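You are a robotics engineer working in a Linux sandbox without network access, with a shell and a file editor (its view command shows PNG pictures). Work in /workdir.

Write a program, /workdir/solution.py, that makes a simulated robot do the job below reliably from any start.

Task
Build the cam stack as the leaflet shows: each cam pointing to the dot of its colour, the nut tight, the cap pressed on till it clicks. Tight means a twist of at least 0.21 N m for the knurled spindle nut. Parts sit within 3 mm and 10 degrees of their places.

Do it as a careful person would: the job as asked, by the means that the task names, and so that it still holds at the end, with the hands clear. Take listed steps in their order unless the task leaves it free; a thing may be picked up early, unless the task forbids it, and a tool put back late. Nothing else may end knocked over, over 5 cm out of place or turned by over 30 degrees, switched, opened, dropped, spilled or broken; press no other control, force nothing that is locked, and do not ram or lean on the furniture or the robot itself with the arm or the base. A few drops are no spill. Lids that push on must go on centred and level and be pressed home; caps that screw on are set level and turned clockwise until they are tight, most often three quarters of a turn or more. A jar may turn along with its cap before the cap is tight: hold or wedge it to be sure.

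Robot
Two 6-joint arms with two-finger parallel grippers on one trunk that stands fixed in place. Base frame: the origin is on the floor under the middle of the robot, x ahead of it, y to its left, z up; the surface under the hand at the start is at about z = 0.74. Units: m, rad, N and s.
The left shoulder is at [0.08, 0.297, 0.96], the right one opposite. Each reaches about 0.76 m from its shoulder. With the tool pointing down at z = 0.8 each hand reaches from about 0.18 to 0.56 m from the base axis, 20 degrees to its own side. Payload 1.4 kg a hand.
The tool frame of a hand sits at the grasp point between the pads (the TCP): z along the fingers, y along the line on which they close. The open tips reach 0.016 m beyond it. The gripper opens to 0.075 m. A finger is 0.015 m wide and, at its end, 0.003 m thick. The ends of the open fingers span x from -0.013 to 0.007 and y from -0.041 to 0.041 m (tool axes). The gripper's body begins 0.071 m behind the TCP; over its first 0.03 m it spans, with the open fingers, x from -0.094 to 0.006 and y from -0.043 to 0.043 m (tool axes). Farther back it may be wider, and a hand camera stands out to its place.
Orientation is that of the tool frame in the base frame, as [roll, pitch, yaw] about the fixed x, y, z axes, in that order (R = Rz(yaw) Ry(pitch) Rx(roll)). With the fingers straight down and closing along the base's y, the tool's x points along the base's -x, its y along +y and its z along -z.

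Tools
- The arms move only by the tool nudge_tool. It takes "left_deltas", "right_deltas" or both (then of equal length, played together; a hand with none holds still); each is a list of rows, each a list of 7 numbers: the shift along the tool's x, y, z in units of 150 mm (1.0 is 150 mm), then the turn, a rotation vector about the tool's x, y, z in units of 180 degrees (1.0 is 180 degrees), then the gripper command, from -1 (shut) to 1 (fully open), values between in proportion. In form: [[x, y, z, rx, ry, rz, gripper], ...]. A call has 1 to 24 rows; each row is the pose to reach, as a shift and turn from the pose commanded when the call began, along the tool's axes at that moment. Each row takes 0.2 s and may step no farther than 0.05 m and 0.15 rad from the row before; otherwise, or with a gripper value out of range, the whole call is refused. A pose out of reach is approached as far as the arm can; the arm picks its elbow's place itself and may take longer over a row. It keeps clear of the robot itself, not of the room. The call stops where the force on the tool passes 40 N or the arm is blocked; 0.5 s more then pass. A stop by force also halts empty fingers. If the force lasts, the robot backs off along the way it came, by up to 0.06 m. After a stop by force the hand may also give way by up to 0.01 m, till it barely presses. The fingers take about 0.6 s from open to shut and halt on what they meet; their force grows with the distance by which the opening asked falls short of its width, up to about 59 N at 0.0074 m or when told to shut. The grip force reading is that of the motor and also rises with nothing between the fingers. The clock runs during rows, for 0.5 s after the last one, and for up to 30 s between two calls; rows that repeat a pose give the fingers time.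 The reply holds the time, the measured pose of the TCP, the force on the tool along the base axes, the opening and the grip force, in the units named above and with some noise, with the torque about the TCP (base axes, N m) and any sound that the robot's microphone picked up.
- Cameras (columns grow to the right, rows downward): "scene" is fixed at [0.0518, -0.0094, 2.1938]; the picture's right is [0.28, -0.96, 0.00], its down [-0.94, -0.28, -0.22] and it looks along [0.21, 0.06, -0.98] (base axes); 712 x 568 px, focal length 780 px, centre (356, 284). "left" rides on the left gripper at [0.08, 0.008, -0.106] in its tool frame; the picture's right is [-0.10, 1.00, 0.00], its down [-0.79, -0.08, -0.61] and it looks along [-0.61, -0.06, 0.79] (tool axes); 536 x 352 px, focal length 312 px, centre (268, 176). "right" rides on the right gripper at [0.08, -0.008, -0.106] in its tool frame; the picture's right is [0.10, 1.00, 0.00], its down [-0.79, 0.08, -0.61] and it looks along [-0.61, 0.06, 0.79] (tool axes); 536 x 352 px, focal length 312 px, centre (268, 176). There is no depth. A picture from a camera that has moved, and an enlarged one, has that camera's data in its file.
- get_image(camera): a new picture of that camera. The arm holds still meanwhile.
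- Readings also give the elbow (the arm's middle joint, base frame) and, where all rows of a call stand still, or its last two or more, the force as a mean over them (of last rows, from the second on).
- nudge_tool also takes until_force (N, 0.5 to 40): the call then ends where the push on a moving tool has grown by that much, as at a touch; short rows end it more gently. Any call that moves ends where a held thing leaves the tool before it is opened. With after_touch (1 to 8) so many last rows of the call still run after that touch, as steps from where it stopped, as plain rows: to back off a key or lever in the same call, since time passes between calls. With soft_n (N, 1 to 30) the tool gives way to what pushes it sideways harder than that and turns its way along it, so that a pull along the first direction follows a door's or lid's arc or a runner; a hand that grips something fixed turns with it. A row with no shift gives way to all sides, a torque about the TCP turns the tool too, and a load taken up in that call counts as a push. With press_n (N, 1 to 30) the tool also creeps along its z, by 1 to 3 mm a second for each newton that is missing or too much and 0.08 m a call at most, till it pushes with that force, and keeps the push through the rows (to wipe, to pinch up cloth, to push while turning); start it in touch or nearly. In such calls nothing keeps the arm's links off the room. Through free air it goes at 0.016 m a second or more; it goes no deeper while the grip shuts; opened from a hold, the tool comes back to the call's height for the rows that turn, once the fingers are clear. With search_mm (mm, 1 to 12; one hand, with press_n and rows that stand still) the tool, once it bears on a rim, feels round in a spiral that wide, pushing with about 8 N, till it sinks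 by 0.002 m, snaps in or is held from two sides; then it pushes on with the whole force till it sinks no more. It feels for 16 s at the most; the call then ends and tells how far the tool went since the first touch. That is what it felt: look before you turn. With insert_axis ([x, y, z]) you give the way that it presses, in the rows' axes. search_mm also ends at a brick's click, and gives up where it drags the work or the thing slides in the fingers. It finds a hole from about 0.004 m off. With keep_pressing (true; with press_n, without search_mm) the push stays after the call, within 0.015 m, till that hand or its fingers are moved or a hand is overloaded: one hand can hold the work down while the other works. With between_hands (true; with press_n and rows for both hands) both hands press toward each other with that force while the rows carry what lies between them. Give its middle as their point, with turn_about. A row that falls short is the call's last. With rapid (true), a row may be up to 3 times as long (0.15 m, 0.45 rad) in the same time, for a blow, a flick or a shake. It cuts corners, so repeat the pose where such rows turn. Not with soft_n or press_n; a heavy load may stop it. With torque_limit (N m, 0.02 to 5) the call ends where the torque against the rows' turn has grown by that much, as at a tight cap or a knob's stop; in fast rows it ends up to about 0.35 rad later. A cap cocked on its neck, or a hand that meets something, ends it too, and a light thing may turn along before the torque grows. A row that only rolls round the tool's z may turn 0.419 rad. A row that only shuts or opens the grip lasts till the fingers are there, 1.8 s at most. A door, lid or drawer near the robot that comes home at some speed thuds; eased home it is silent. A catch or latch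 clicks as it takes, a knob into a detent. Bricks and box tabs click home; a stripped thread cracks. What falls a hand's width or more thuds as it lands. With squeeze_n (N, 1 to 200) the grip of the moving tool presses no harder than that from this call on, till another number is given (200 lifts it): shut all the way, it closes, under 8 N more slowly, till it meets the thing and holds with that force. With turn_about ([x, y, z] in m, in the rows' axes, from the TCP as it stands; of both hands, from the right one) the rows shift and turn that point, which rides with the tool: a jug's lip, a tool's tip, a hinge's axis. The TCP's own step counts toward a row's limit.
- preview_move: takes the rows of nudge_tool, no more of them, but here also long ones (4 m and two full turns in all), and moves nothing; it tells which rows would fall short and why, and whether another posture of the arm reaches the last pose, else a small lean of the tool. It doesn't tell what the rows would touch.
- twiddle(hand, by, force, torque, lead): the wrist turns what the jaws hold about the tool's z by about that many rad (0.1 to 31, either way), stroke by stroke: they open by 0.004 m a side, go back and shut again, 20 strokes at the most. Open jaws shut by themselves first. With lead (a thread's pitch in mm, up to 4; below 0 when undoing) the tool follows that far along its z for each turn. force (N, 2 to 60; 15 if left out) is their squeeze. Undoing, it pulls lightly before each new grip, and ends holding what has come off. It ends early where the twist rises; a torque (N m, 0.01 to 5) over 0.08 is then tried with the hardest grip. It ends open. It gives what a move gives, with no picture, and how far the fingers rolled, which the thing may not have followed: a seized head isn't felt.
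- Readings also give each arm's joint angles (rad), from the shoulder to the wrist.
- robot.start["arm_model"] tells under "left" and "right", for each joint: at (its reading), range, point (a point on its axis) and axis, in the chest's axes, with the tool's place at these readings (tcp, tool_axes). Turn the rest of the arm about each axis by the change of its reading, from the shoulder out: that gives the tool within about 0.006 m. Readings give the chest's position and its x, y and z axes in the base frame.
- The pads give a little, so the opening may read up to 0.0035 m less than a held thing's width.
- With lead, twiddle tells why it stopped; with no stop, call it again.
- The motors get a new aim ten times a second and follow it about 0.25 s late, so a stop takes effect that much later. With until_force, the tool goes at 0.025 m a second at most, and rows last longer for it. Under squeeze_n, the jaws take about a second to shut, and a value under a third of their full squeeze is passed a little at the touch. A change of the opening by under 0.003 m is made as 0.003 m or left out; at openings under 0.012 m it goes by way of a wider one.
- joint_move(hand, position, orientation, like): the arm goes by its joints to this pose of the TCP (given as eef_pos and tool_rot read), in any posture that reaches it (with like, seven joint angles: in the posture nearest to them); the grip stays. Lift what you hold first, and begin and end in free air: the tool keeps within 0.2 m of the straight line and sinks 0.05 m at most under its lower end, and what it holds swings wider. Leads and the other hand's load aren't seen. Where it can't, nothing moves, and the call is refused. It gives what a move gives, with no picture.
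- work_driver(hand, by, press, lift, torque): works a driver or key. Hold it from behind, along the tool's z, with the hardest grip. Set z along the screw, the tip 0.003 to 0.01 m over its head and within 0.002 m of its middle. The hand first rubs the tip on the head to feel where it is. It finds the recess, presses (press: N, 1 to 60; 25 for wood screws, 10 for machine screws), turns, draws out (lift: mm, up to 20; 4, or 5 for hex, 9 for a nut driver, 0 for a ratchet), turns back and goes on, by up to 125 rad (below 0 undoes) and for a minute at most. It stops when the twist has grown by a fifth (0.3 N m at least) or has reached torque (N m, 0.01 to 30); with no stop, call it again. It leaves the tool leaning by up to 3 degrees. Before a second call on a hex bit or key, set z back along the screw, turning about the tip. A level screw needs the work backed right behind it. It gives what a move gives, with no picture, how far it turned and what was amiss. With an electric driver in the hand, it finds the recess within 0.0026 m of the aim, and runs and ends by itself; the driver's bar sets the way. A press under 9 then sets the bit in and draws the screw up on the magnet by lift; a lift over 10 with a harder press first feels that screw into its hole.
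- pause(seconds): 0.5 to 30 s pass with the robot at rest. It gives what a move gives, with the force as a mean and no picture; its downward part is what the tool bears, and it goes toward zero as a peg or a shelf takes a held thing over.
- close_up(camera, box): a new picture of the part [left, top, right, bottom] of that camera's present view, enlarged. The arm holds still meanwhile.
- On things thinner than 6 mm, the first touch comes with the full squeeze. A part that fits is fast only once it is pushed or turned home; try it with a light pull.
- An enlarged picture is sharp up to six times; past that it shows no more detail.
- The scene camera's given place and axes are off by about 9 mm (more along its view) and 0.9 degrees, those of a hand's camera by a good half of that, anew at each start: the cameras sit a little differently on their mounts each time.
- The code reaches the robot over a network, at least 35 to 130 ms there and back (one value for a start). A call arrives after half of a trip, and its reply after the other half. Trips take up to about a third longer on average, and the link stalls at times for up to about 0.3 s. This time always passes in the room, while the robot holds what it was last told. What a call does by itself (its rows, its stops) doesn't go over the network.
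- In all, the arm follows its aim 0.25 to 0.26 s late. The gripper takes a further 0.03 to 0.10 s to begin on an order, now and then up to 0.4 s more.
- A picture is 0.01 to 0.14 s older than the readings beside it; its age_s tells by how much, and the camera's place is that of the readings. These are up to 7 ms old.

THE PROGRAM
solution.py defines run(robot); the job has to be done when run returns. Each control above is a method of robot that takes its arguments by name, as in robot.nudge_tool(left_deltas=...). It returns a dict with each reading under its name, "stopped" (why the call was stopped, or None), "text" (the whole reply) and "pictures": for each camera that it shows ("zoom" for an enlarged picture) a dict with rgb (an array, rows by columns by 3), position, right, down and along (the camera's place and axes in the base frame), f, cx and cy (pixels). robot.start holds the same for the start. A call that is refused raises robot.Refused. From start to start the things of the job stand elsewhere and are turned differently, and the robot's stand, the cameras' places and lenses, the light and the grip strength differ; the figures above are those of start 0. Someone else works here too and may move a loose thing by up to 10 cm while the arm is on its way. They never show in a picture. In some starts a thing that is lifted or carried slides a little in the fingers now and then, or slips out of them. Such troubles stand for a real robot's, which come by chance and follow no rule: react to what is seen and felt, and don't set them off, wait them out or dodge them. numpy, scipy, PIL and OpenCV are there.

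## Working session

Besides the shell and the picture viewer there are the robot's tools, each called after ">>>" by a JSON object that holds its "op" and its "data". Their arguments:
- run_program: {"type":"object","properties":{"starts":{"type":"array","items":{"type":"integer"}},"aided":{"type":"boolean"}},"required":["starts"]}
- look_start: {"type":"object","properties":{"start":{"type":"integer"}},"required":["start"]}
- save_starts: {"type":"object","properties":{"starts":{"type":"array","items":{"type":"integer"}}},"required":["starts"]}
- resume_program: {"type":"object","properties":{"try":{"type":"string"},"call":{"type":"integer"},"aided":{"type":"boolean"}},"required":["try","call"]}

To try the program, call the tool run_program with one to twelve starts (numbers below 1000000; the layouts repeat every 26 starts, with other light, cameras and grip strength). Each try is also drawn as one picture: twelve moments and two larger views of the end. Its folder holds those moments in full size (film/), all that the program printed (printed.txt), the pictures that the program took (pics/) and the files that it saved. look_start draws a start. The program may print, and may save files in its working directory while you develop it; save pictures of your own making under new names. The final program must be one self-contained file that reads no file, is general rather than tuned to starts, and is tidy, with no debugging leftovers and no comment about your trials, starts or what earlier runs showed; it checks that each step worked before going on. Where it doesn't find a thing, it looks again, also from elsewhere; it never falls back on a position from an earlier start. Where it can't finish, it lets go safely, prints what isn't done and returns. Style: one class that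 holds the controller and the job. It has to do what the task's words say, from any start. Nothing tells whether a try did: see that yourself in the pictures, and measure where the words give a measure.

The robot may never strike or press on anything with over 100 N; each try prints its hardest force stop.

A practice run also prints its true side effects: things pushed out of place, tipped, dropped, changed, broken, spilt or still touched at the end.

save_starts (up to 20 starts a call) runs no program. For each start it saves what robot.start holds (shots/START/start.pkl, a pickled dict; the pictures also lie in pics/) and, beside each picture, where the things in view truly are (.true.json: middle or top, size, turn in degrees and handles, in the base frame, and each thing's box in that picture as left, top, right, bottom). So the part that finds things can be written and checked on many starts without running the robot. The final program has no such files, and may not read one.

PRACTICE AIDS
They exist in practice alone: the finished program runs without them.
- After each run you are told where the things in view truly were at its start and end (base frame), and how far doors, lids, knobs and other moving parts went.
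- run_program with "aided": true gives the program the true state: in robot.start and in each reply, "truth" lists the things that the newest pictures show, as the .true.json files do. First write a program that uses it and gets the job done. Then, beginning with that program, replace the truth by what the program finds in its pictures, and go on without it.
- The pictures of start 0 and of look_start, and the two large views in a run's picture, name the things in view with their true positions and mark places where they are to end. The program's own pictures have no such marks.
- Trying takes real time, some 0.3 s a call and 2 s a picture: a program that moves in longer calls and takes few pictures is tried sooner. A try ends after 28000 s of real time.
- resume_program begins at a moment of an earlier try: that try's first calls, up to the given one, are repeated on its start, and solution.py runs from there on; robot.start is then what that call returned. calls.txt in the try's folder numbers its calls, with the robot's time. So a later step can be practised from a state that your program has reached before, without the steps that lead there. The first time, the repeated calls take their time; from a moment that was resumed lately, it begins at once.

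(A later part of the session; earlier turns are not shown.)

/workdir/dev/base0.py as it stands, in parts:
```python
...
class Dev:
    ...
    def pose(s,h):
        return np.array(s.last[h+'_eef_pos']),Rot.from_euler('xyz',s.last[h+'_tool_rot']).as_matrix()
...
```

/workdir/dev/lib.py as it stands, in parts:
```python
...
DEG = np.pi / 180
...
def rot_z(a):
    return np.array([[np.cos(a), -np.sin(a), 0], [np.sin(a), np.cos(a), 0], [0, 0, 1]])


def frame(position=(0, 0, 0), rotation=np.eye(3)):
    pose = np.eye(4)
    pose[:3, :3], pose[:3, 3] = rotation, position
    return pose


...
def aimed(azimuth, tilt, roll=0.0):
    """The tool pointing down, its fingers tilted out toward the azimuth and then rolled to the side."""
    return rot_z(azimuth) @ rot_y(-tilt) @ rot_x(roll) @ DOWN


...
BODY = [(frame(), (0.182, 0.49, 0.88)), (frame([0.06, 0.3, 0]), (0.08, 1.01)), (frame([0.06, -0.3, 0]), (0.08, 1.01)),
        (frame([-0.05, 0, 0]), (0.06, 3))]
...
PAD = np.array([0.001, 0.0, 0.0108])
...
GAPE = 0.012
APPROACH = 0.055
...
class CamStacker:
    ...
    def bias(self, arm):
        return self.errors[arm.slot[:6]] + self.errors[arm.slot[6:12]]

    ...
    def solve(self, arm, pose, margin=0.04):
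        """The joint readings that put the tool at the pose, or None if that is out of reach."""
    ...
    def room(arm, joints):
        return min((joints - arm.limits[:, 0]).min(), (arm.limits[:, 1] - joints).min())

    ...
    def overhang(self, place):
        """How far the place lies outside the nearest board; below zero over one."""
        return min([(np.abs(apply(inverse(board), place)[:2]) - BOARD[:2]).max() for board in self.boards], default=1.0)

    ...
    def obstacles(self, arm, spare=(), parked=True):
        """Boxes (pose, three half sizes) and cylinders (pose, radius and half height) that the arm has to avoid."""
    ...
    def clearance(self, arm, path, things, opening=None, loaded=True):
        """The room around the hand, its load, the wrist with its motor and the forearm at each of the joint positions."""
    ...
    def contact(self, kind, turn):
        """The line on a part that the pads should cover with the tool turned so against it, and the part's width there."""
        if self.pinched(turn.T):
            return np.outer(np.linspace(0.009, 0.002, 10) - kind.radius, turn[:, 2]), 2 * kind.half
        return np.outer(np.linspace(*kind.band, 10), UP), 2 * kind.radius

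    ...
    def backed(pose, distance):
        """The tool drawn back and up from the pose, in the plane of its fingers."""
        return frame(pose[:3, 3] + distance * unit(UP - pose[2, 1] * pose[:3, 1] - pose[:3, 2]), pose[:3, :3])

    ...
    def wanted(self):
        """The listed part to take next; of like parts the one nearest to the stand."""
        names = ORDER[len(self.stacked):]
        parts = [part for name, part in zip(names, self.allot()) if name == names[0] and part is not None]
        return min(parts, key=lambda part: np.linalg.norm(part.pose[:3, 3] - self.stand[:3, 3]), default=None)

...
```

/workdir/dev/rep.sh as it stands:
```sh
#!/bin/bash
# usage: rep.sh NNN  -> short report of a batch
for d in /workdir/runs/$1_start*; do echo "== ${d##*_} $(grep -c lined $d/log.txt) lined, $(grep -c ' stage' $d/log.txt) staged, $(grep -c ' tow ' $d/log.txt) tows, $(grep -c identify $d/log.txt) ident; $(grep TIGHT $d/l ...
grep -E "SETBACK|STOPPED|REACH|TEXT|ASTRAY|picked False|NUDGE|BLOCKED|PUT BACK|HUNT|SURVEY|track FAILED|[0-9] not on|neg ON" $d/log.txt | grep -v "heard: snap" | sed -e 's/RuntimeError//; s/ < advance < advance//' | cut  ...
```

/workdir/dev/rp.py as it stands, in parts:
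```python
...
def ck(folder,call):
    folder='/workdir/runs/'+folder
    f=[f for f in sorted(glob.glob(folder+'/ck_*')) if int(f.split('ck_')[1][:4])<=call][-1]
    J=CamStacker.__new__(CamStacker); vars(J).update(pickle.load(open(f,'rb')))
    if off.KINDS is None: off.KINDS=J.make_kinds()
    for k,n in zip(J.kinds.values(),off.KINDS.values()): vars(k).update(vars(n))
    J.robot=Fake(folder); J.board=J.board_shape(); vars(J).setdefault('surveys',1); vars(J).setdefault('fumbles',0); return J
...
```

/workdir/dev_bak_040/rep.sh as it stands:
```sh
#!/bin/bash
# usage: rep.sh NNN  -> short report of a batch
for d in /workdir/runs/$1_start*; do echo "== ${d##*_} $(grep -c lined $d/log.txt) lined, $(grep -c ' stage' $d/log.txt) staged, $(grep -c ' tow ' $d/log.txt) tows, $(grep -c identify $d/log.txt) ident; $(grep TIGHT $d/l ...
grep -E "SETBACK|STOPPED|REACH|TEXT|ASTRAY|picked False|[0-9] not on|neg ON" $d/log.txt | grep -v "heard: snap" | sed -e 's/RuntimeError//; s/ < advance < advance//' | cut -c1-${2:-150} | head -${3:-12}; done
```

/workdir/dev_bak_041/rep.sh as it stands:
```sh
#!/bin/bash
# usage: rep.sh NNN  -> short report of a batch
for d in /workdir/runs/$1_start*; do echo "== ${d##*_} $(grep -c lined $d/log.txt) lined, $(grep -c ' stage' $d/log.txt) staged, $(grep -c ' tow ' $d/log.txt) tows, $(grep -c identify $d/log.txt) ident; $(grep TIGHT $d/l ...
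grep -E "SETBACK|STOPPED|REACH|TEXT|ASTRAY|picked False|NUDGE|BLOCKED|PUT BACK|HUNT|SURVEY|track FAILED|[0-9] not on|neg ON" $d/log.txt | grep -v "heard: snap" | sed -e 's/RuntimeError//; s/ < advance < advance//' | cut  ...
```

>>> {"op": "run_program", "data": {"starts": [73,75,76,77,52,53,55,57,59,60,61,64], "aided": false}}

```text
start 73: the program ran to its end; ended at 1228 s after 676 calls; force stops 0; side effects: none; picture: runs/042_start73/film.png
truly, at the start (base frame, m): spindle stand middle [0.577, -0.014, 0.826], turned -73.0 degrees; red cam middle [0.563, 0.296, 0.762], turned 70.0 degrees; brass spacer ring middle [0.427, -0.187, 0.762], turned 156.0 degrees; white cam middle [0.472, 0.25, 0.762], turned -67.0 degrees; brass spacer ring middle [0.501, -0.462, 0.744], turned -94.0 degrees; green cam middle [0.483, 0.136, 0.744], turned -2.0 degrees; brass spacer ring middle [0.334, -0.188, 0.752], turned -76.0 degrees; yellow cam middle [0.562, 0.184, 0.762], turned 135.0 degrees; brass spacer ring middle [0.545, -0.156, 0.762], turned 93.0 degrees; blue cam middle [0.566, 0.381, 0.762], turned 44.0 degrees; brass spacer ring middle [0.426, -0.426, 0.744], turned 85.0 degrees; orange cam middle [0.47, 0.361, 0.762], turned 122.0 degrees; bronze bearing sleeve middle [0.344, -0.262, 0.765], turned -73.0 degrees; knurled spindle nut middle [0.477, -0.273, 0.765], turned -95.0 degrees; black spindle cap middle [0.489, -0.332, 0.769], turned -4.0 degrees; black parts board middle [0.44, -0.238, 0.749], turned -95.0 degrees
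truly, at the end (base frame, m): spindle stand middle [0.387, 0.015, 0.826], turned -87.0 degrees; red cam middle [0.382, 0.011, 0.768], turned -148.0 degrees; white cam middle [0.393, 0.012, 0.786], turned -27.0 degrees; green cam middle [0.387, 0.021, 0.804], turned 93.0 degrees; yellow cam middle [0.388, 0.008, 0.822], turned -87.0 degrees; blue cam middle [0.382, 0.018, 0.84], turned 151.0 degrees; orange cam middle [0.393, 0.018, 0.858], turned 28.0 degrees; bronze bearing sleeve middle [0.387, 0.015, 0.885], turned 33.0 degrees; knurled spindle nut middle [0.387, 0.015, 0.87], turned -172.0 degrees; black spindle cap middle [0.387, 0.015, 0.907], turned 38.0 degrees; black parts board middle [0.44, -0.238, 0.749], turned -95.0 degrees; black parts board middle [0.515, 0.29, 0.749], turned -90.0 degrees
The cam stack is built.
stacked 14 real 2344

start 75: the program ran to its end; ended at 1380 s after 783 calls; force stops 0; side effects: none; picture: runs/042_start75/film.png
truly, at the start (base frame, m): spindle stand middle [0.595, 0.041, 0.826], turned 79.0 degrees; red cam middle [0.55, 0.295, 0.762], turned 32.0 degrees; brass spacer ring middle [0.463, -0.066, 0.762], turned -10.0 degrees; white cam middle [0.427, 0.096, 0.744], turned 157.0 degrees; brass spacer ring middle [0.402, -0.247, 0.762], turned -104.0 degrees; green cam middle [0.465, 0.381, 0.762], turned 49.0 degrees; brass spacer ring middle [0.438, -0.197, 0.762], turned 178.0 degrees; yellow cam middle [0.56, 0.153, 0.762], turned -134.0 degrees; brass spacer ring middle [0.694, -0.082, 0.744], turned -14.0 degrees; blue cam middle [0.388, 0.379, 0.756], turned 144.0 degrees; brass spacer ring middle [0.494, -0.379, 0.744], turned 152.0 degrees; orange cam middle [0.423, 0.252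, 0.762], turned 85.0 degrees; bronze bearing sleeve middle [0.453, -0.147, 0.765], turned 135.0 degrees; knurled spindle nut middle [0.538, -0.234, 0.765], turned -100.0 degrees; black spindle cap middle [0.499, -0.322, 0.769], turned -101.0 degrees; black parts board middle [0.507, 0.26, 0.749], turned -83.0 degrees
truly, at the end (base frame, m): spindle stand middle [0.456, 0.017, 0.826], turned 67.0 degrees; red cam middle [0.463, 0.018, 0.768], turned 6.0 degrees; white cam middle [0.452, 0.022, 0.786], turned 128.0 degrees; brass spacer ring middle [0.457, 0.017, 0.813], turned -92.0 degrees; green cam middle [0.454, 0.011, 0.804], turned -113.0 degrees; brass spacer ring middle [0.457, 0.017, 0.795], turned -165.0 degrees; yellow cam middle [0.459, 0.023, 0.822], turned 66.0 degrees; brass spacer ring middle [0.457, 0.017, 0.849], turned -56.0 degrees; blue cam middle [0.46, 0.011, 0.84], turned -56.0 degrees; brass spacer ring middle [0.456, 0.017, 0.831], turned 150.0 degrees; orange cam middle [0.45, 0.017, 0.858], turned -178.0 degrees; bronze bearing sleeve middle [0.457, 0.017, 0.885], turned 160.0 degrees; knurled spindle nut middle [0.456, 0.017, 0.87], turned -112.0 degrees; black spindle cap middle [0.456, 0.017, 0.907], turned -64.0 degrees; black parts board middle [0.507, 0.26, 0.749], turned -83.0 degrees; black parts board middle [0.504, -0.197, 0.749], turned -100.0 degrees
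The cam stack is built.
stacked 14 real 2594

start 76: the program ran to its end; ended at 1312 s after 716 calls; force stops 0; side effects: none; picture: runs/042_start76/film.png
truly, at the start (base frame, m): spindle stand middle [0.481, 0.033, 0.826], turned -8.0 degrees; red cam middle [0.558, 0.306, 0.762], turned 69.0 degrees; brass spacer ring middle [0.403, -0.213, 0.744], turned -11.0 degrees; white cam middle [0.449, 0.15, 0.744], turned -11.0 degrees; brass spacer ring middle [0.388, -0.323, 0.744], turned 121.0 degrees; green cam middle [0.373, 0.213, 0.744], turned 170.0 degrees; brass spacer ring middle [0.488, -0.397, 0.752], turned -2.0 degrees; yellow cam middle [0.562, 0.216, 0.762], turned 19.0 degrees; brass spacer ring middle [0.615, -0.157, 0.762], turned 172.0 degrees; blue cam middle [0.558, 0.441, 0.756], turned 129.0 degrees; brass spacer ring middle [0.575, -0.407, 0.752], turned 13.0 degrees; orange cam middle [0.435, 0.385, 0.762], turned 6.0 degrees; bronze bearing sleeve middle [0.421, -0.376, 0.765], turned 47.0 degrees; knurled spindle nut middle [0.555, -0.293, 0.765], turned -92.0 degrees; black spindle cap middle [0.471, -0.448, 0.751], turned 35.0 degrees; black parts board middle [0.516, -0.26, 0.749], turned -92.0 degrees
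truly, at the end (base frame, m): spindle stand middle [0.357, 0.007, 0.826], turned -18.0 degrees; red cam middle [0.358, 0.001, 0.768], turned -79.0 degrees; white cam middle [0.361, 0.011, 0.786], turned 42.0 degrees; green cam middle [0.35, 0.009, 0.804], turned 162.0 degrees; yellow cam middle [0.363, 0.005, 0.822], turned -18.0 degrees; blue cam middle [0.352, 0.003, 0.84], turned -140.0 degrees; orange cam middle [0.356, 0.014, 0.858], turned 96.0 degrees; bronze bearing sleeve middle [0.356, 0.007, 0.885], turned 89.0 degrees; knurled spindle nut middle [0.357, 0.007, 0.87], turned -79.0 degrees; black spindle cap middle [0.357, 0.007, 0.907], turned 106.0 degrees; black parts board middle [0.516, -0.26, 0.749], turned -92.0 degrees; black parts board middle [0.51, 0.3, 0.749], turned -90.0 degrees
The cam stack is built.
stacked 14 real 2593

start 77: the program ran to its end; ended at 1331 s after 700 calls; force stops 0; side effects: none; picture: runs/042_start77/film.png
truly, at the start (base frame, m): spindle stand middle [0.509, -0.023, 0.826], turned 19.0 degrees; red cam middle [0.551, 0.265, 0.762], turned 67.0 degrees; brass spacer ring middle [0.409, -0.218, 0.762], turned 102.0 degrees; white cam middle [0.372, 0.281, 0.744], turned 25.0 degrees; brass spacer ring middle [0.326, -0.391, 0.744], turned -168.0 degrees; green cam middle [0.415, 0.203, 0.762], turned 158.0 degrees; brass spacer ring middle [0.375, -0.257, 0.762], turned -169.0 degrees; yellow cam middle [0.551, 0.175, 0.762], turned 16.0 degrees; brass spacer ring middle [0.529, -0.163, 0.752], turned -7.0 degrees; blue cam middle [0.558, 0.349, 0.762], turned 41.0 degrees; brass spacer ring middle [0.529, -0.474, 0.744], turned -32.0 degrees; orange cam middle [0.446, 0.11,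 0.744], turned 8.0 degrees; bronze bearing sleeve middle [0.36, -0.336, 0.765], turned 124.0 degrees; knurled spindle nut middle [0.493, -0.329, 0.765], turned -100.0 degrees; black spindle cap middle [0.444, -0.38, 0.769], turned 71.0 degrees; black parts board middle [0.503, 0.261, 0.749], turned -93.0 degrees
truly, at the end (base frame, m): spindle stand middle [0.373, -0.011, 0.826], turned 11.0 degrees; red cam middle [0.377, -0.016, 0.768], turned -49.0 degrees; brass spacer ring middle [0.373, -0.011, 0.813], turned 143.0 degrees; white cam middle [0.375, -0.005, 0.786], turned 70.0 degrees; brass spacer ring middle [0.373, -0.011, 0.831], turned -132.0 degrees; green cam middle [0.366, -0.012, 0.804], turned -169.0 degrees; brass spacer ring middle [0.373, -0.011, 0.795], turned 142.0 degrees; yellow cam middle [0.379, -0.01, 0.822], turned 12.0 degrees; brass spacer ring middle [0.373, -0.011, 0.777], turned 175.0 degrees; blue cam middle [0.37, -0.017, 0.84], turned -110.0 degrees; orange cam middle [0.369, -0.006, 0.858], turned 127.0 degrees; bronze bearing sleeve middle [0.373, -0.011, 0.885], turned 124.0 degrees; knurled spindle nut middle [0.373, -0.011, 0.87], turned -48.0 degrees; black spindle cap middle [0.373, -0.011, 0.907], turned 118.0 degrees; black parts board middle [0.459, -0.293, 0.749], turned -100.0 degrees; black parts board middle [0.503, 0.261, 0.749], turned -93.0 degrees
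The cam stack is built.
stacked 14 real 2626

start 52: the program ran to its end; ended at 1226 s after 687 calls; force stops 0; side effects: none; picture: runs/042_start52/film.png
truly, at the start (base frame, m): spindle stand middle [0.532, 0.128, 0.826], turned -39.0 degrees; red cam middle [0.519, 0.431, 0.762], turned -90.0 degrees; brass spacer ring middle [0.368, -0.114, 0.762], turned 31.0 degrees; white cam middle [0.343, 0.338, 0.744], turned 44.0 degrees; brass spacer ring middle [0.426, -0.152, 0.762], turned 98.0 degrees; green cam middle [0.368, 0.223, 0.744], turned 9.0 degrees; brass spacer ring middle [0.334, -0.204, 0.762], turned 134.0 degrees; yellow cam middle [0.53, 0.257, 0.755], turned -175.0 degrees; brass spacer ring middle [0.467, -0.022, 0.744], turned -74.0 degrees; blue cam middle [0.487, 0.541, 0.755], turned -110.0 degrees; brass spacer ring middle [0.334, -0.314, 0.744], turned -176.0 degrees; orange cam middle [0.323, 0.446, 0.744], turned 97.0 degrees; bronze bearing sleeve middle [0.489, -0.248, 0.765], turned 55.0 degrees; knurled spindle nut middle [0.467, -0.206, 0.765], turned -92.0 degrees; black spindle cap middle [0.39, -0.32, 0.751], turned 126.0 degrees; black parts board middle [0.428, -0.174, 0.749], turned -92.0 degrees
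truly, at the end (base frame, m): spindle stand middle [0.366, 0.044, 0.826], turned -68.0 degrees; red cam middle [0.362, 0.039, 0.768], turned -128.0 degrees; white cam middle [0.372, 0.043, 0.786], turned -8.0 degrees; green cam middle [0.363, 0.05, 0.804], turned 112.0 degrees; yellow cam middle [0.368, 0.038, 0.822], turned -68.0 degrees; blue cam middle [0.359, 0.045, 0.84], turned 169.0 degrees; orange cam middle [0.37, 0.048, 0.858], turned 47.0 degrees; bronze bearing sleeve middle [0.366, 0.044, 0.885], turned 23.0 degrees; knurled spindle nut middle [0.366, 0.044, 0.87], turned -163.0 degrees; black spindle cap middle [0.366, 0.044, 0.907], turned 86.0 degrees; black parts board middle [0.47, 0.392, 0.749], turned -85.0 degrees; black parts board middle [0.428, -0.174, 0.749], turned -92.0 degrees; duster middle [0.621, -0.434, 0.757], its own corners [[0.685, -0.503, 0.741], [0.721, -0.427, 0.749], [0.531, -0.388, 0.741], [0.56, -0.526, 0.741]], 27% lying open
The cam stack is built.
stacked 14 real 2381

start 53: the program ran to its end; ended at 1310 s after 705 calls; force stops 0; side effects: none; picture: runs/042_start53/film.png
truly, at the start (base frame, m): spindle stand middle [0.573, 0.028, 0.826], turned 111.0 degrees; red cam middle [0.549, 0.348, 0.762], turned -11.0 degrees; brass spacer ring middle [0.481, -0.15, 0.744], turned 80.0 degrees; white cam middle [0.443, 0.113, 0.744], turned 157.0 degrees; brass spacer ring middle [0.433, -0.432, 0.752], turned -8.0 degrees; green cam middle [0.37, 0.173, 0.744], turned -139.0 degrees; brass spacer ring middle [0.569, -0.277, 0.762], turned 157.0 degrees; yellow cam middle [0.543, 0.17, 0.762], turned -13.0 degrees; brass spacer ring middle [0.547, -0.152, 0.744], turned -113.0 degrees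; blue cam middle [0.404, 0.398, 0.754], turned 163.0 degrees; brass spacer ring middle [0.416, -0.307, 0.752], turned 90.0 degrees; orange cam middle [0.421, 0.321, 0.762], turned 1.0 degrees; bronze bearing sleeve middle [0.373, -0.42, 0.747], turned 160.0 degrees; knurled spindle nut middle [0.565, -0.33, 0.765], turned -93.0 degrees; black spindle cap middle [0.522, -0.499, 0.751], turned -51.0 degrees; black parts board middle [0.501, 0.258, 0.749], turned -91.0 degrees
truly, at the end (base frame, m): spindle stand middle [0.362, -0.004, 0.826], turned 83.0 degrees; red cam middle [0.367, -0.001, 0.768], turned 23.0 degrees; white cam middle [0.356, 0.0, 0.786], turned 143.0 degrees; green cam middle [0.361, -0.01, 0.804], turned -96.0 degrees; yellow cam middle [0.363, 0.003, 0.822], turned 79.0 degrees; blue cam middle [0.367, -0.008, 0.84], turned -40.0 degrees; orange cam middle [0.355, -0.006, 0.858], turned -162.0 degrees; bronze bearing sleeve middle [0.362, -0.004, 0.885], turned -109.0 degrees; knurled spindle nut middle [0.362, -0.004, 0.87], turned -100.0 degrees; black spindle cap middle [0.362, -0.004, 0.907], turned 23.0 degrees; black parts board middle [0.527, -0.297, 0.749], turned -93.0 degrees; black parts board middle [0.501, 0.258, 0.749], turned -91.0 degrees
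The cam stack is built.
stacked 14 real 2422

start 55: the program ran to its end; ended at 1161 s after 637 calls; force stops 0; side effects: none; picture: runs/042_start55/film.png
truly, at the start (base frame, m): spindle stand middle [0.47, 0.017, 0.826], turned 66.0 degrees; red cam middle [0.513, 0.27, 0.762], turned 61.0 degrees; brass spacer ring middle [0.382, -0.26, 0.762], turned -90.0 degrees; white cam middle [0.434, 0.171, 0.762], turned -10.0 degrees; brass spacer ring middle [0.462, -0.274, 0.762], turned 90.0 degrees; green cam middle [0.332, 0.241, 0.744], turned -50.0 degrees; brass spacer ring middle [0.371, -0.484, 0.744], turned 62.0 degrees; yellow cam middle [0.503, 0.18, 0.762], turned 10.0 degrees; brass spacer ring middle [0.533, -0.108, 0.744], turned 149.0 degrees; blue cam middle [0.476, 0.419, 0.754], turned -68.0 degrees; brass spacer ring middle [0.335, -0.412, 0.744], turned 86.0 degrees; orange cam middle [0.356, 0.353, 0.744], turned 47.0 degrees; bronze bearing sleeve middle [0.476, -0.403, 0.765], turned -154.0 degrees; knurled spindle nut middle [0.508, -0.346, 0.765], turned -93.0 degrees; black spindle cap middle [0.446, -0.346, 0.769], turned 137.0 degrees; black parts board middle [0.469, -0.313, 0.749], turned -93.0 degrees
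truly, at the end (base frame, m): spindle stand middle [0.371, -0.009, 0.826], turned 48.0 degrees; red cam middle [0.377, -0.01, 0.768], turned -13.0 degrees; brass spacer ring middle [0.371, -0.009, 0.777], turned -81.0 degrees; white cam middle [0.368, -0.003, 0.786], turned 111.0 degrees; brass spacer ring middle [0.371, -0.009, 0.813], turned 30.0 degrees; green cam middle [0.366, -0.014, 0.804], turned -131.0 degrees; brass spacer ring middle [0.371, -0.009, 0.849], turned 128.0 degrees; yellow cam middle [0.375, -0.004, 0.822], turned 47.0 degrees; brass spacer ring middle [0.371, -0.009, 0.795], turned 143.0 degrees; blue cam middle [0.372, -0.015, 0.84], turned -75.0 degrees; brass spacer ring middle [0.371, -0.009, 0.831], turned 121.0 degrees; orange cam middle [0.364, -0.007, 0.858], turned 163.0 degrees; bronze bearing sleeve middle [0.371, -0.009, 0.885], turned -30.0 degrees; knurled spindle nut middle [0.371, -0.009, 0.87], turned -166.0 degrees; black spindle cap middle [0.371, -0.009, 0.907], turned -124.0 degrees; black parts board middle [0.464, 0.271, 0.749], turned -99.0 degrees
The cam stack is built.
stacked 14 real 2253

start 57: the program ran to its end; ended at 1179 s after 654 calls; force stops 0; side effects: none; picture: runs/042_start57/film.png
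truly, at the start (base frame, m): spindle stand middle [0.437, 0.07, 0.826], turned -87.0 degrees; red cam middle [0.506, 0.337, 0.762], turned 65.0 degrees; brass spacer ring middle [0.441, -0.167, 0.762], turned -45.0 degrees; white cam middle [0.384, 0.19, 0.754], turned 81.0 degrees; brass spacer ring middle [0.366, -0.343, 0.762], turned -118.0 degrees; green cam middle [0.418, 0.472, 0.76], turned -142.0 degrees; brass spacer ring middle [0.338, -0.175, 0.744], turned 148.0 degrees; yellow cam middle [0.498, 0.207, 0.762], turned 177.0 degrees; brass spacer ring middle [0.589, -0.093, 0.744], turned 90.0 degrees; blue cam middle [0.515, 0.421, 0.762], turned 40.0 degrees; brass spacer ring middle [0.433, -0.264, 0.762], turned -101.0 degrees; orange cam middle [0.37, 0.336, 0.762], turned 145.0 degrees; bronze bearing sleeve middle [0.328, -0.257, 0.747], turned -87.0 degrees; knurled spindle nut middle [0.495, -0.247, 0.765], turned -90.0 degrees; black spindle cap middle [0.478, -0.408, 0.751], turned 24.0 degrees; black parts board middle [0.455, -0.216, 0.749], turned -90.0 degrees
truly, at the end (base frame, m): spindle stand middle [0.355, 0.013, 0.826], turned -116.0 degrees; red cam middle [0.349, 0.012, 0.768], turned -176.0 degrees; white cam middle [0.359, 0.007, 0.786], turned -57.0 degrees; green cam middle [0.358, 0.019, 0.804], turned 64.0 degrees; yellow cam middle [0.353, 0.007, 0.822], turned -118.0 degrees; blue cam middle [0.352, 0.018, 0.84], turned 120.0 degrees; orange cam middle [0.362, 0.012, 0.858], turned -2.0 degrees; bronze bearing sleeve middle [0.356, 0.013, 0.885], turned -67.0 degrees; knurled spindle nut middle [0.355, 0.013, 0.87], turned -92.0 degrees; black spindle cap middle [0.355, 0.013, 0.907], turned 92.0 degrees; black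 parts board middle [0.457, 0.334, 0.749], turned -94.0 degrees; black parts board middle [0.455, -0.216, 0.749], turned -90.0 degrees; duster middle [0.621, -0.484, 0.757], its own corners [[0.685, -0.554, 0.741], [0.721, -0.477, 0.749], [0.53, -0.439, 0.741], [0.559, -0.576, 0.741]], 27% lying open
Setback: the white or the spindle is not where it should be.
The cam stack is built.
stacked 14 real 2281

start 59: the program ran to its end; ended at 1108 s after 628 calls; force stops 0; side effects: none; picture: runs/042_start59/film.png
truly, at the start (base frame, m): spindle stand middle [0.553, 0.081, 0.826], turned 25.0 degrees; red cam middle [0.556, 0.312, 0.762], turned 71.0 degrees; brass spacer ring middle [0.503, -0.161, 0.762], turned -70.0 degrees; white cam middle [0.374, 0.361, 0.744], turned 79.0 degrees; brass spacer ring middle [0.545, -0.184, 0.762], turned -180.0 degrees; green cam middle [0.452, 0.28, 0.762], turned -175.0 degrees; brass spacer ring middle [0.523, -0.406, 0.744], turned 35.0 degrees; yellow cam middle [0.563, 0.223, 0.762], turned 20.0 degrees; brass spacer ring middle [0.622, -0.076, 0.744], turned 104.0 degrees; blue cam middle [0.557, 0.433, 0.762], turned 114.0 degrees; brass spacer ring middle [0.506, -0.329, 0.762], turned -76.0 degrees; orange cam middle [0.461, 0.215, 0.762], turned 106.0 degrees; bronze bearing sleeve middle [0.386, -0.306, 0.747], turned 160.0 degrees; knurled spindle nut middle [0.55, -0.251, 0.765], turned -90.0 degrees; black spindle cap middle [0.449, -0.376, 0.751], turned -124.0 degrees; black parts board middle [0.508, 0.305, 0.749], turned -88.0 degrees
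truly, at the end (base frame, m): spindle stand middle [0.379, 0.008, 0.826], turned 11.0 degrees; red cam middle [0.383, 0.004, 0.768], turned -49.0 degrees; white cam middle [0.381, 0.014, 0.786], turned 71.0 degrees; brass spacer ring middle [0.379, 0.008, 0.795], turned -111.0 degrees; green cam middle [0.372, 0.007, 0.804], turned -169.0 degrees; brass spacer ring middle [0.379, 0.008, 0.849], turned 92.0 degrees; yellow cam middle [0.385, 0.01, 0.822], turned 10.0 degrees; brass spacer ring middle [0.379, 0.008, 0.813], turned 120.0 degrees; blue cam middle [0.376, 0.002, 0.84], turned -112.0 degrees; brass spacer ring middle [0.379, 0.008, 0.831], turned -37.0 degrees; orange cam middle [0.375, 0.013, 0.858], turned 127.0 degrees; bronze bearing sleeve middle [0.378, 0.008, 0.885], turned -146.0 degrees; knurled spindle nut middle [0.379, 0.008, 0.87], turned -117.0 degrees; black spindle cap middle [0.379, 0.008, 0.907], turned 3.0 degrees; black parts board middle [0.508, 0.305, 0.749], turned -88.0 degrees; black parts board middle [0.51, -0.22, 0.749], turned -90.0 degrees
The cam stack is built.
stacked 14 real 2149

start 60: the program ran to its end; ended at 1181 s after 652 calls; force stops 0; side effects: none; picture: runs/042_start60/film.png
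truly, at the start (base frame, m): spindle stand middle [0.588, -0.061, 0.826], turned 49.0 degrees; red cam middle [0.554, 0.279, 0.762], turned 72.0 degrees; brass spacer ring middle [0.468, -0.198, 0.744], turned 155.0 degrees; white cam middle [0.392, 0.385, 0.754], turned -112.0 degrees; brass spacer ring middle [0.371, -0.31, 0.744], turned -68.0 degrees; green cam middle [0.391, 0.224, 0.754], turned -153.0 degrees; brass spacer ring middle [0.471, -0.507, 0.744], turned 69.0 degrees; yellow cam middle [0.561, 0.19, 0.762], turned 21.0 degrees; brass spacer ring middle [0.564, -0.197, 0.752], turned -1.0 degrees; blue cam middle [0.523, 0.417, 0.752], turned 27.0 degrees; brass spacer ring middle [0.409, -0.387, 0.744], turned 105.0 degrees; orange cam middle [0.486, 0.141, 0.762], turned 20.0 degrees; bronze bearing sleeve middle [0.518, -0.43, 0.765], turned 100.0 degrees; knurled spindle nut middle [0.564, -0.375, 0.765], turned -90.0 degrees; black spindle cap middle [0.458, -0.45, 0.769], turned 27.0 degrees; black parts board middle [0.524, -0.343, 0.749], turned -90.0 degrees
truly, at the end (base frame, m): spindle stand middle [0.376, 0.001, 0.826], turned 39.0 degrees; white cam middle [0.375, 0.007, 0.786], turned 99.0 degrees; green cam middle [0.371, -0.003, 0.804], turned -141.0 degrees; yellow cam middle [0.382, 0.005, 0.822], turned 38.0 degrees; blue cam middle [0.377, -0.006, 0.84], turned -84.0 degrees; orange cam middle [0.371, 0.004, 0.858], turned 154.0 degrees; bronze bearing sleeve middle [0.376, 0.0, 0.885], turned 72.0 degrees; knurled spindle nut middle [0.376, 0.001, 0.87], turned -71.0 degrees; black spindle cap middle [0.376, 0.001, 0.907], turned 91.0 degrees; black parts board middle [0.524, -0.343, 0.749], turned -90.0 degrees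; black parts board middle [0.506, 0.271, 0.749], turned -88.0 degrees
The cam stack is built.
stacked 14 real 2401

start 61: the program ran to its end; ended at 1138 s after 454 calls; force stops 0; side effects: none; picture: runs/042_start61/film.png
truly, at the start (base frame, m): spindle stand middle [0.431, -0.058, 0.826], turned -92.0 degrees; red cam middle [0.46, 0.212, 0.762], turned -52.0 degrees; brass spacer ring middle [0.385, -0.258, 0.762], turned -170.0 degrees; white cam middle [0.283, 0.05, 0.744], turned -79.0 degrees; brass spacer ring middle [0.321, -0.359, 0.762], turned -50.0 degrees; green cam middle [0.27, 0.299, 0.744], turned 166.0 degrees; yellow cam middle [0.462, 0.116, 0.762], turned 19.0 degrees; brass spacer ring middle [0.557, -0.267, 0.744], turned -100.0 degrees; blue cam middle [0.461, 0.32, 0.762], turned 140.0 degrees; orange cam middle [0.346, 0.171, 0.762], turned 143.0 degrees; knurled spindle nut middle [0.396, -0.355, 0.765], turned -85.0 degrees; black spindle cap middle [0.362, -0.433, 0.769], turned 14.0 degrees; black parts board middle [0.354, -0.328, 0.749], turned -85.0 degrees; black parts board middle [0.41, 0.2, 0.749], turned -90.0 degrees
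truly, at the end (base frame, m): spindle stand middle [0.37, -0.008, 0.826], turned -90.0 degrees; red cam middle [0.364, -0.011, 0.768], turned -150.0 degrees; white cam middle [0.376, -0.011, 0.786], turned -30.0 degrees; green cam middle [0.37, -0.002, 0.804], turned 90.0 degrees; brass spacer ring middle [0.241, -0.345, 0.752], turned 107.0 degrees; yellow cam middle [0.37, -0.014, 0.822], turned -89.0 degrees; blue cam middle [0.461, 0.32, 0.762], turned 140.0 degrees; brass spacer ring middle [0.293, -0.511, 0.744], turned -1.0 degrees; orange cam middle [0.346, 0.171, 0.762], turned 143.0 degrees; bronze bearing sleeve middle [0.275, -0.416, 0.765], turned 114.0 degrees; knurled spindle nut middle [0.396, -0.355, 0.765], turned -85.0 degrees; black spindle cap middle [0.362, -0.433, 0.769], turned 14.0 degrees; black parts board middle [0.354, -0.328, 0.749], turned -85.0 degrees; black parts board middle [0.41, 0.2, 0.749], turned -90.0 degrees; duster middle [0.571, -0.634, 0.757], its own corners [[0.635, -0.704, 0.741], [0.671, -0.627, 0.749], [0.48, -0.589, 0.741], [0.509, -0.726, 0.741]], 27% lying open
Setback: the ring could not be picked up.
Setback: the ring could not be picked up.
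Setback: the ring could not be picked up.
Setback: the ring could not be picked up.
Setback: the ring could not be picked up.
stacked 7 real 1942

start 64: the program ran to its end; ended at 1251 s after 669 calls; force stops 0; side effects: none; picture: runs/042_start64/film.png
truly, at the start (base frame, m): spindle stand middle [0.503, -0.018, 0.826], turned 15.0 degrees; red cam middle [0.558, 0.306, 0.762], turned 69.0 degrees; brass spacer ring middle [0.494, -0.186, 0.762], turned -44.0 degrees; white cam middle [0.373, 0.18, 0.744], turned -19.0 degrees; brass spacer ring middle [0.436, -0.456, 0.744], turned 111.0 degrees; green cam middle [0.482, 0.275, 0.762], turned 59.0 degrees; brass spacer ring middle [0.424, -0.395, 0.762], turned -150.0 degrees; yellow cam middle [0.562, 0.216, 0.762], turned 19.0 degrees; blue cam middle [0.556, 0.438, 0.758], turned 121.0 degrees; brass spacer ring middle [0.488, -0.431, 0.744], turned -133.0 degrees; orange cam middle [0.378, 0.353, 0.744], turned -63.0 degrees; bronze bearing sleeve middle [0.531, -0.453, 0.747], turned -31.0 degrees; knurled spindle nut middle [0.536, -0.283, 0.765], turned -83.0 degrees; black spindle cap middle [0.482, -0.321, 0.769], turned 7.0 degrees; black parts board middle [0.51, 0.3, 0.749], turned -90.0 degrees; black parts board middle [0.493, -0.257, 0.749], turned -83.0 degrees
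truly, at the end (base frame, m): spindle stand middle [0.392, 0.012, 0.826], turned 2.0 degrees; red cam middle [0.395, 0.007, 0.768], turned -58.0 degrees; white cam middle [0.395, 0.018, 0.786], turned 62.0 degrees; green cam middle [0.385, 0.011, 0.804], turned -178.0 degrees; yellow cam middle [0.398, 0.012, 0.822], turned 0.0 degrees; blue cam middle [0.388, 0.006, 0.84], turned -122.0 degrees; orange cam middle [0.389, 0.018, 0.858], turned 116.0 degrees; bronze bearing sleeve middle [0.392, 0.012, 0.885], turned 66.0 degrees; knurled spindle nut middle [0.392, 0.012, 0.87], turned -160.0 degrees; black spindle cap middle [0.392, 0.012, 0.907], turned 60.0 degrees; black parts board middle [0.493, -0.257, 0.749], turned -83.0 degrees; black parts board middle [0.51, 0.3, 0.749], turned -90.0 degrees
The cam stack is built.
stacked 14 real 2372
```

```bash
cd /workdir/dev && ./rep.sh 042 150 9; cd ../runs/042_start61; awk '$1+0>=280 && $1+0<=345' log.txt | grep -v "learn\|lined\|slid" | cut -c1-150 | head -40
```

```text
== start52 25 lined, 2 staged, 1 tows, 19 ident; TIGHTENED 0.35 idle 0.10 left lean 3 
== start53 25 lined, 3 staged, 1 tows, 29 ident; TIGHTENED 0.35 idle 0.12 right lean 3 
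 139  NUDGE cam left cost 0.5 tilt -0 [453.6  98.  744.7] [ -5.6 -38.    0. ]
 229   BLOCKED centre [0.5 3.5 5.0|0.6 -0.2 0.5]
 230  picked False width 47.7 
 644    track FAILED
== start55 25 lined, 1 staged, 1 tows, 20 ident; TIGHTENED 0.33 idle 0.10 left lean 3 
 399  NUDGE cam left cost 0.4 tilt -0 [332.7 360.5 745.2] [-36.7  11.5   0. ]
== start57 26 lined, 1 staged, 1 tows, 21 ident; TIGHTENED 0.38 idle 0.12 left lean 3 
 144    track FAILED
 144 SETBACK ('the white or the spindle is not where it should be') line_up < line_up < slip_over < place < place < deliver
 148    track FAILED
 183  picked False width 36.1 
== start59 28 lined, 0 staged, 1 tows, 17 ident; TIGHTENED 0.32 idle 0.10 left lean 3 
 432  picked False width 43.5 
== start60 25 lined, 1 staged, 1 tows, 21 ident; TIGHTENED 0.35 idle 0.11 left lean 3 
== start61 14 lined, 1 staged, 1 tows, 71 ident; 
 181 HUNT green
 190  picked False width 48.0 
 331 SETBACK ('the ring could not be picked up') fetch
 355  picked False width 20.6 
 358 SETBACK ('the ring could not be picked up') fetch
 382 SETBACK ('the ring could not be picked up') fetch
 406 SETBACK ('the ring could not be picked up') fetch
 430 SETBACK ('the ring could not be picked up') fetch
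 454 SETBACK ('the ring could not be picked up') fetch
== start64 26 lined, 0 staged, 1 tows, 20 ident; TIGHTENED 0.35 idle 0.11 left lean 3 
  99  picked False width 36.0 
 366 HUNT ring
 366 SURVEY
== start73 26 lined, 0 staged, 1 tows, 21 ident; TIGHTENED 0.33 idle 0.10 left lean 3 
 189  NUDGE cam left cost 0.4 tilt -0 [468.9 143.1 744.9] [-16.9 -35.1   0. ]
 270 HUNT yellow
 270 SURVEY
== start75 38 lined, 1 staged, 1 tows, 21 ident; TIGHTENED 0.38 idle 0.11 left lean 9 
 264  picked False width 35.7 
== start76 25 lined, 3 staged, 1 tows, 35 ident; TIGHTENED 0.32 idle 0.10 right lean 3 
  96  picked False width 36.0 
 132  NUDGE cam left cost 0.5 tilt -0 [460.9 129.5 744.6] [ -8.9 -37.5   0. ]
 240  picked False width 35.7 
 273 HUNT yellow
 360  NUDGE cam left cost 1.6 tilt 30 [595.9 416.4 758.5] [-15.9  35.6   0. ]
 377  picked False width 47.9 
 382  picked False width 47.9 
 387  NUDGE cam left cost 1.4 tilt 30 [596.7 430.  744.8] [-8.7 38.   0. ]
== start77 26 lined, 0 staged, 1 tows, 33 ident; TIGHTENED 0.34 idle 0.10 right lean 3 
  96  picked False width 35.9 
 123  picked False width 36.0 
 127  NUDGE ring right cost 1.6 tilt -0 [ 533.1 -165.6  752.1] [ 6.9 37.6  0. ]
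 450  picked False width 47.9 
 455  picked False width 47.9 
 459  NUDGE cam left cost 0.4 tilt -0 [435.8 107.4 744.9] [  4.2 -35.4   0. ]
 280  pick cam left cost 1.9 tilt 13 span 36 elbow 1.44 [464.5 113.1 763.3]
 282    refit cam 0.84 [0.9 2.5 -1.2|-2.1 0.7 -0.2]
 286   eased [4.0 -2.0 1.4|-0.2 -0.6 -0.2]
 288   centred [1.6 -1.0 1.6|0.3 -0.3 0.2]
 289   shut 34.4 pad [468.7 115.  767.7] F [2.1, -0.2, 0.7]
 289   gripped [ 5.1  1.4 15. ]
 291    refit cam 0.76 [-0.4 -0.5 -0.1|-0.5 0.1 -0.2]
 291  picked True width 34.4 [ 5.6 -0.3 14.9]
 291  place yellow left slant 14 [ 5.6 -0.3 14.9]
 293    refit cam 0.78 [-0.0 -0.8 -0.8|-0.2 -0.4 -0.1]
 299    refit cam 0.68 [-0.1 -0.2 -0.2|-1.0 -0.1 0.2]
 310 ON SPINDLE yellow 0.74 [0.4 0.4 -1.4|-0.3 0.3 0.6]
 310 DONE yellow t 549
 310 neg not on spindle ring 0.16 [-0.1 0.0 4.2|0.0 -0.2 0.0]
 313   identify cam 0.18 ring 0.73 sleeve 0.48 nut 0.39 cap 0.01 [ 4.8 -0.3 -0. ] tilt 90
 315   identify cam 0.36 ring 0.64 sleeve 0.35 nut 0.38 cap 0.06 [-2.6  0.2  0. ] tilt 89
 317   identify cam 0.21 ring 0.64 sleeve 0.36 nut 0.31 cap 0.23 [3.1 1.  0. ] tilt 89
 319   identify cam 0.29 ring 0.72 sleeve 0.43 nut 0.46 cap 0.00 [-1.5 -1.4  0.1] tilt 93
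 321   identify cam 0.34 ring 0.65 sleeve 0.34 nut 0.34 cap 0.18 [-1.7  1.6 -0.1] tilt 89
 323   identify cam 0.24 ring 0.63 sleeve 0.34 nut 0.31 cap 0.00 [ 2.7 -0.9  0. ] tilt 88
 325   identify cam 0.23 ring 0.66 sleeve 0.48 nut 0.41 cap 0.00 [-1.8 -0.9 -0. ] tilt 89
 327   identify cam 0.37 ring 0.63 sleeve 0.35 nut 0.40 cap 0.05 [-1.3  1.7 -0. ] tilt 89
 329   identify cam 0.27 ring 0.63 sleeve 0.26 nut 0.29 cap 0.00 [ 3.  -0.9  0. ] tilt 88
 331   identify cam 0.26 ring 0.74 sleeve 0.46 nut 0.43 cap 0.00 [-1.5 -0.7  0.1] tilt 93
 331 SETBACK RuntimeError('the ring could not be picked up') fetch < advance < advance
 337   identify cam 0.21 ring 0.64 sleeve 0.30 nut 0.39 cap 0.00 [-1.  -0.4 -0.1] tilt 88
 339   identify cam 0.34 ring 0.65 sleeve 0.59 nut 0.36 cap 0.03 [-0.9  2.2 -0. ] tilt 89
 341   identify cam 0.28 ring 0.64 sleeve 0.33 nut 0.33 cap 0.14 [ 3.1 -0.6 -0. ] tilt 89
 343   identify cam 0.25 ring 0.71 sleeve 0.46 nut 0.38 cap 0.01 [-1.3 -0.8  0.2] tilt 94
 345   identify cam 0.33 ring 0.64 sleeve 0.49 nut 0.38 cap 0.05 [-1.8  1.3 -0.2] tilt 89
```

View /workdir/runs/042_start61/film.png

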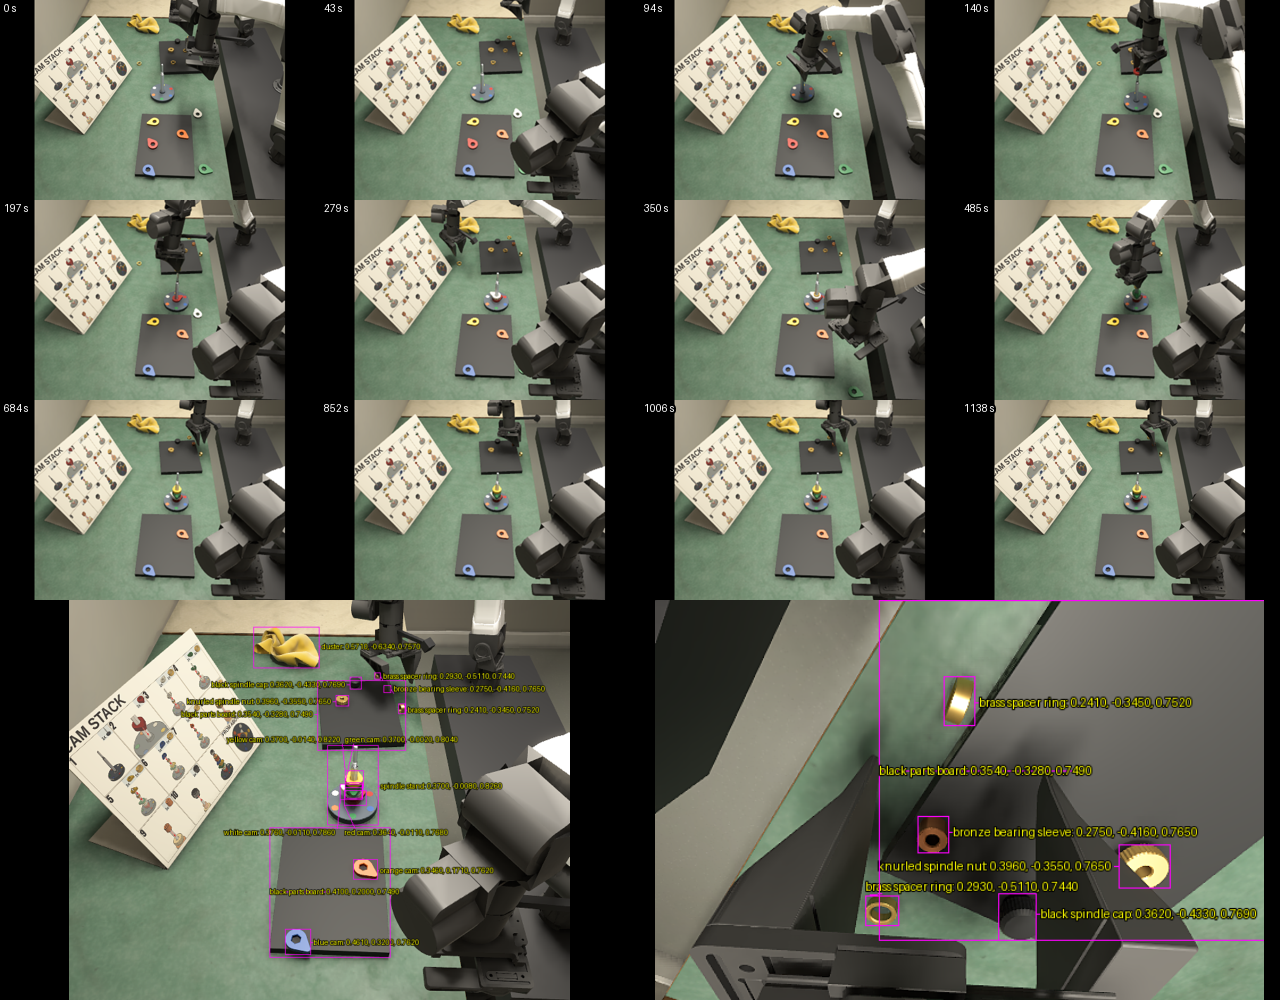

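```bash
cd /workdir/dev && awk '$1+0>=347 && $1+0<=358' ../runs/042_start61/log.txt | cut -c1-150; ls ../runs/042_start61/ck_03*; cat > q2.py <<'E'
from rp import *
J=ck('042_start61',332); arm=J.arms[1]
part=J.wanted(); print(part.pose, [b[:3,3] for b in J.boards], J.overhang(part.pose[:3,3]))
print('bias',J.bias(arm))
kind=part.kind
things=J.obstacles(arm,[part])
n=0
for azimuth,(tilt,twist) in itertools.product(range(0,360,10),[(t,0) for t in range(-176,181,4)]+[(90,90),(90,-90)]):
    turn=aimed(azimuth*DEG,tilt*DEG)@rot_z(twist*DEG)
    hold=frame(J.contact(kind,turn)[0].mean(axis=0)-turn@PAD,turn); pose=part.pose@hold
    if pose[2,2]>-0.55 or pose[2,0]>0.68 or abs(pose[2,1])>0.6: continue
    j=J.solve(arm,pose,-9)
    if j is None or J.room(arm,j)<-0.15: continue
    span=J.contact(kind,turn)[1]
    path=[J.solve(arm,J.backed(pose,d),-9) for d in np.linspace(0,APPROACH,5)]
    if any(p is None for p in path): continue
    body=J.clearance(arm,path,BODY,span+GAPE,False).min(); board=J.clearance(arm,path,things[1:3],span+GAPE,False).min()
    if twist or (body>-0.01 and board>-0.003 and n<25):
        n+=not twist
        print(azimuth,tilt,twist,'z',pose[:3,2].round(2),'x',pose[:3,0].round(2),'room %.2f/%.2f'%(J.room(arm,j),min(J.room(arm,p) for p in path)),'body %.3f board %.4f'%(body,board),j.round(2))
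E
python3 q2.py
```

```text
 347   identify cam 0.26 ring 0.65 sleeve 0.36 nut 0.31 cap 0.11 [ 2.9 -0.9  0.1] tilt 88
 347    learn right table 0.74/1.00 [0.0 0.0 -1.3|0.0 0.0 0.0] 
 349   identify cam 0.19 ring 0.68 sleeve 0.46 nut 0.35 cap 0.01 [-1.2 -0.6  0.2] tilt 96
 349    learn right table 0.84/1.00 [0.0 0.0 -1.6|0.0 0.0 0.0] 
 351   identify cam 0.29 ring 0.67 sleeve 0.52 nut 0.40 cap 0.25 [ 0.8 -0.4  0. ] tilt 96
 351    learn right table 0.82/1.00 [0.0 0.0 -0.1|0.0 0.0 0.0] 
 352  pick ring right cost 7.5 tilt -4 span 9 elbow 2.60 [ 246.3 -346.9  752.3]
 354    refit ring 0.75 [-2.1 1.4 0.3|-0.5 7.1 -4.5]
 354    learn right table 0.75/1.00 [0.0 0.0 0.6|0.0 0.0 0.0] 
 355  picked False width 20.6 
 356   identify cam 0.21 ring 0.65 sleeve 0.41 nut 0.34 cap 0.28 [-0.2 -1.5  0. ] tilt 88
 356    learn right table 0.76/1.00 [0.0 0.0 -1.4|0.0 0.0 0.0] 
 358   identify cam 0.26 ring 0.73 sleeve 0.53 nut 0.32 cap 0.00 [ 2.2  0.3 -0. ] tilt 91
 358    learn right table 0.87/1.00 [0.0 0.0 0.9|0.0 0.0 0.0] 
 358 SETBACK RuntimeError('the ring could not be picked up') fetch < advance < advance
../runs/042_start61/ck_0307_6u.pkl
../runs/042_start61/ck_0310_7.pkl
../runs/042_start61/ck_0331_7r.pkl
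../runs/042_start61/ck_0335_7.pkl
../runs/042_start61/ck_0358_7r.pkl
../runs/042_start61/ck_0362_7.pkl
../runs/042_start61/ck_0382_7r.pkl
../runs/042_start61/ck_0386_7.pkl
[[-0.2742  0.1537 -0.9493  0.2449]
 [ 0.891  -0.3307 -0.3109 -0.3466]
 [-0.3618 -0.9311 -0.0463  0.7522]
 [ 0.      0.      0.      1.    ]] [array([0.419 , 0.2004, 0.749 ]), array([ 0.3535, -0.3307,  0.749 ])] 0.00959327369694657
bias [-0.0059  0.011  -0.02   -0.005   0.0047  0.038 ]
30 90 -90 z [-0.16  0.61 -0.78] x [-0.27  0.73  0.63] room 0.65/0.44 body 0.036 board -0.0161 [-0.69  0.78  2.07  0.88  1.2   0.39]
40 90 -90 z [-0.11  0.47 -0.88] x [-0.29  0.83  0.48] room 0.81/0.59 body 0.031 board -0.0069 [-0.66  0.61  2.23  0.72  1.26  0.48]
50 90 -90 z [-0.06  0.32 -0.95] x [-0.31  0.9   0.32] room 0.68/0.68 body 0.026 board -0.0061 [-0.6   0.45  2.38  0.57  1.34  0.57]
60 90 90 z [-0.    0.16 -0.99] x [ 0.31 -0.94 -0.15] room -0.07/-0.09 body -0.008 board -0.0050 [-0.19  0.05  2.75  0.39  1.41 -2.13]
60 90 -90 z [-0.    0.16 -0.99] x [-0.31  0.94  0.15] room 0.54/0.54 body 0.019 board -0.0051 [-0.53  0.3   2.51  0.43  1.43  0.67]
70 90 90 z [ 0.05 -0.01 -1.  ] x [ 0.31 -0.95  0.02] room 0.12/0.12 body -0.014 board -0.0043 [-0.01  0.01  2.83  0.26  1.57 -1.94]
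70 90 -90 z [ 0.05 -0.01 -1.  ] x [-0.31  0.95 -0.02] room 0.41/0.41 body 0.012 board -0.0043 [-0.43  0.16  2.64  0.31  1.55  0.78]
80 90 90 z [ 0.1  -0.17 -0.98] x [ 0.3  -0.93  0.19] room 0.18/0.18 body -0.020 board -0.0048 [ 0.18  0.06  2.88  0.15  1.75 -1.75]
80 90 -90 z [ 0.1  -0.17 -0.98] x [-0.3   0.93 -0.19] room 0.31/0.31 body 0.005 board -0.0047 [-0.3   0.05  2.75  0.2   1.7   0.9 ]
90 90 90 z [ 0.15 -0.33 -0.93] x [ 0.27 -0.89  0.36] room 0.17/0.17 body -0.026 board -0.0048 [ 0.37  0.18  2.88  0.07  1.94 -1.56]
90 90 -90 z [ 0.15 -0.33 -0.93] x [-0.27  0.89 -0.36] room 0.22/0.22 body -0.002 board -0.0049 [-0.15 -0.01  2.83  0.12  1.87  1.04]
100 90 90 z [ 0.2  -0.48 -0.85] x [ 0.24 -0.82  0.52] room 0.22/0.22 body -0.039 board -0.0048 [ 0.52  0.35  2.84  0.04  2.11 -1.37]
100 90 -90 z [ 0.2  -0.48 -0.85] x [-0.24  0.82 -0.52] room 0.17/0.17 body -0.008 board -0.0049 [ 0.04 -0.01  2.89  0.07  2.07  1.2 ]
110 90 90 z [ 0.24 -0.62 -0.75] x [ 0.21 -0.72  0.66] room 0.30/0.30 body -0.047 board -0.0050 [ 0.65  0.55  2.76  0.09  2.25 -1.18]
110 90 -90 z [ 0.24 -0.62 -0.75] x [-0.21  0.72 -0.66] room 0.16/0.16 body -0.011 board -0.0049 [0.23 0.07 2.9  0.06 2.28 1.41]
120 90 -90 z [ 0.27 -0.73 -0.63] x [-0.16  0.61 -0.78] room 0.20/0.15 body -0.025 board -0.0049 [0.41 0.23 2.85 0.13 2.46 1.67]
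```

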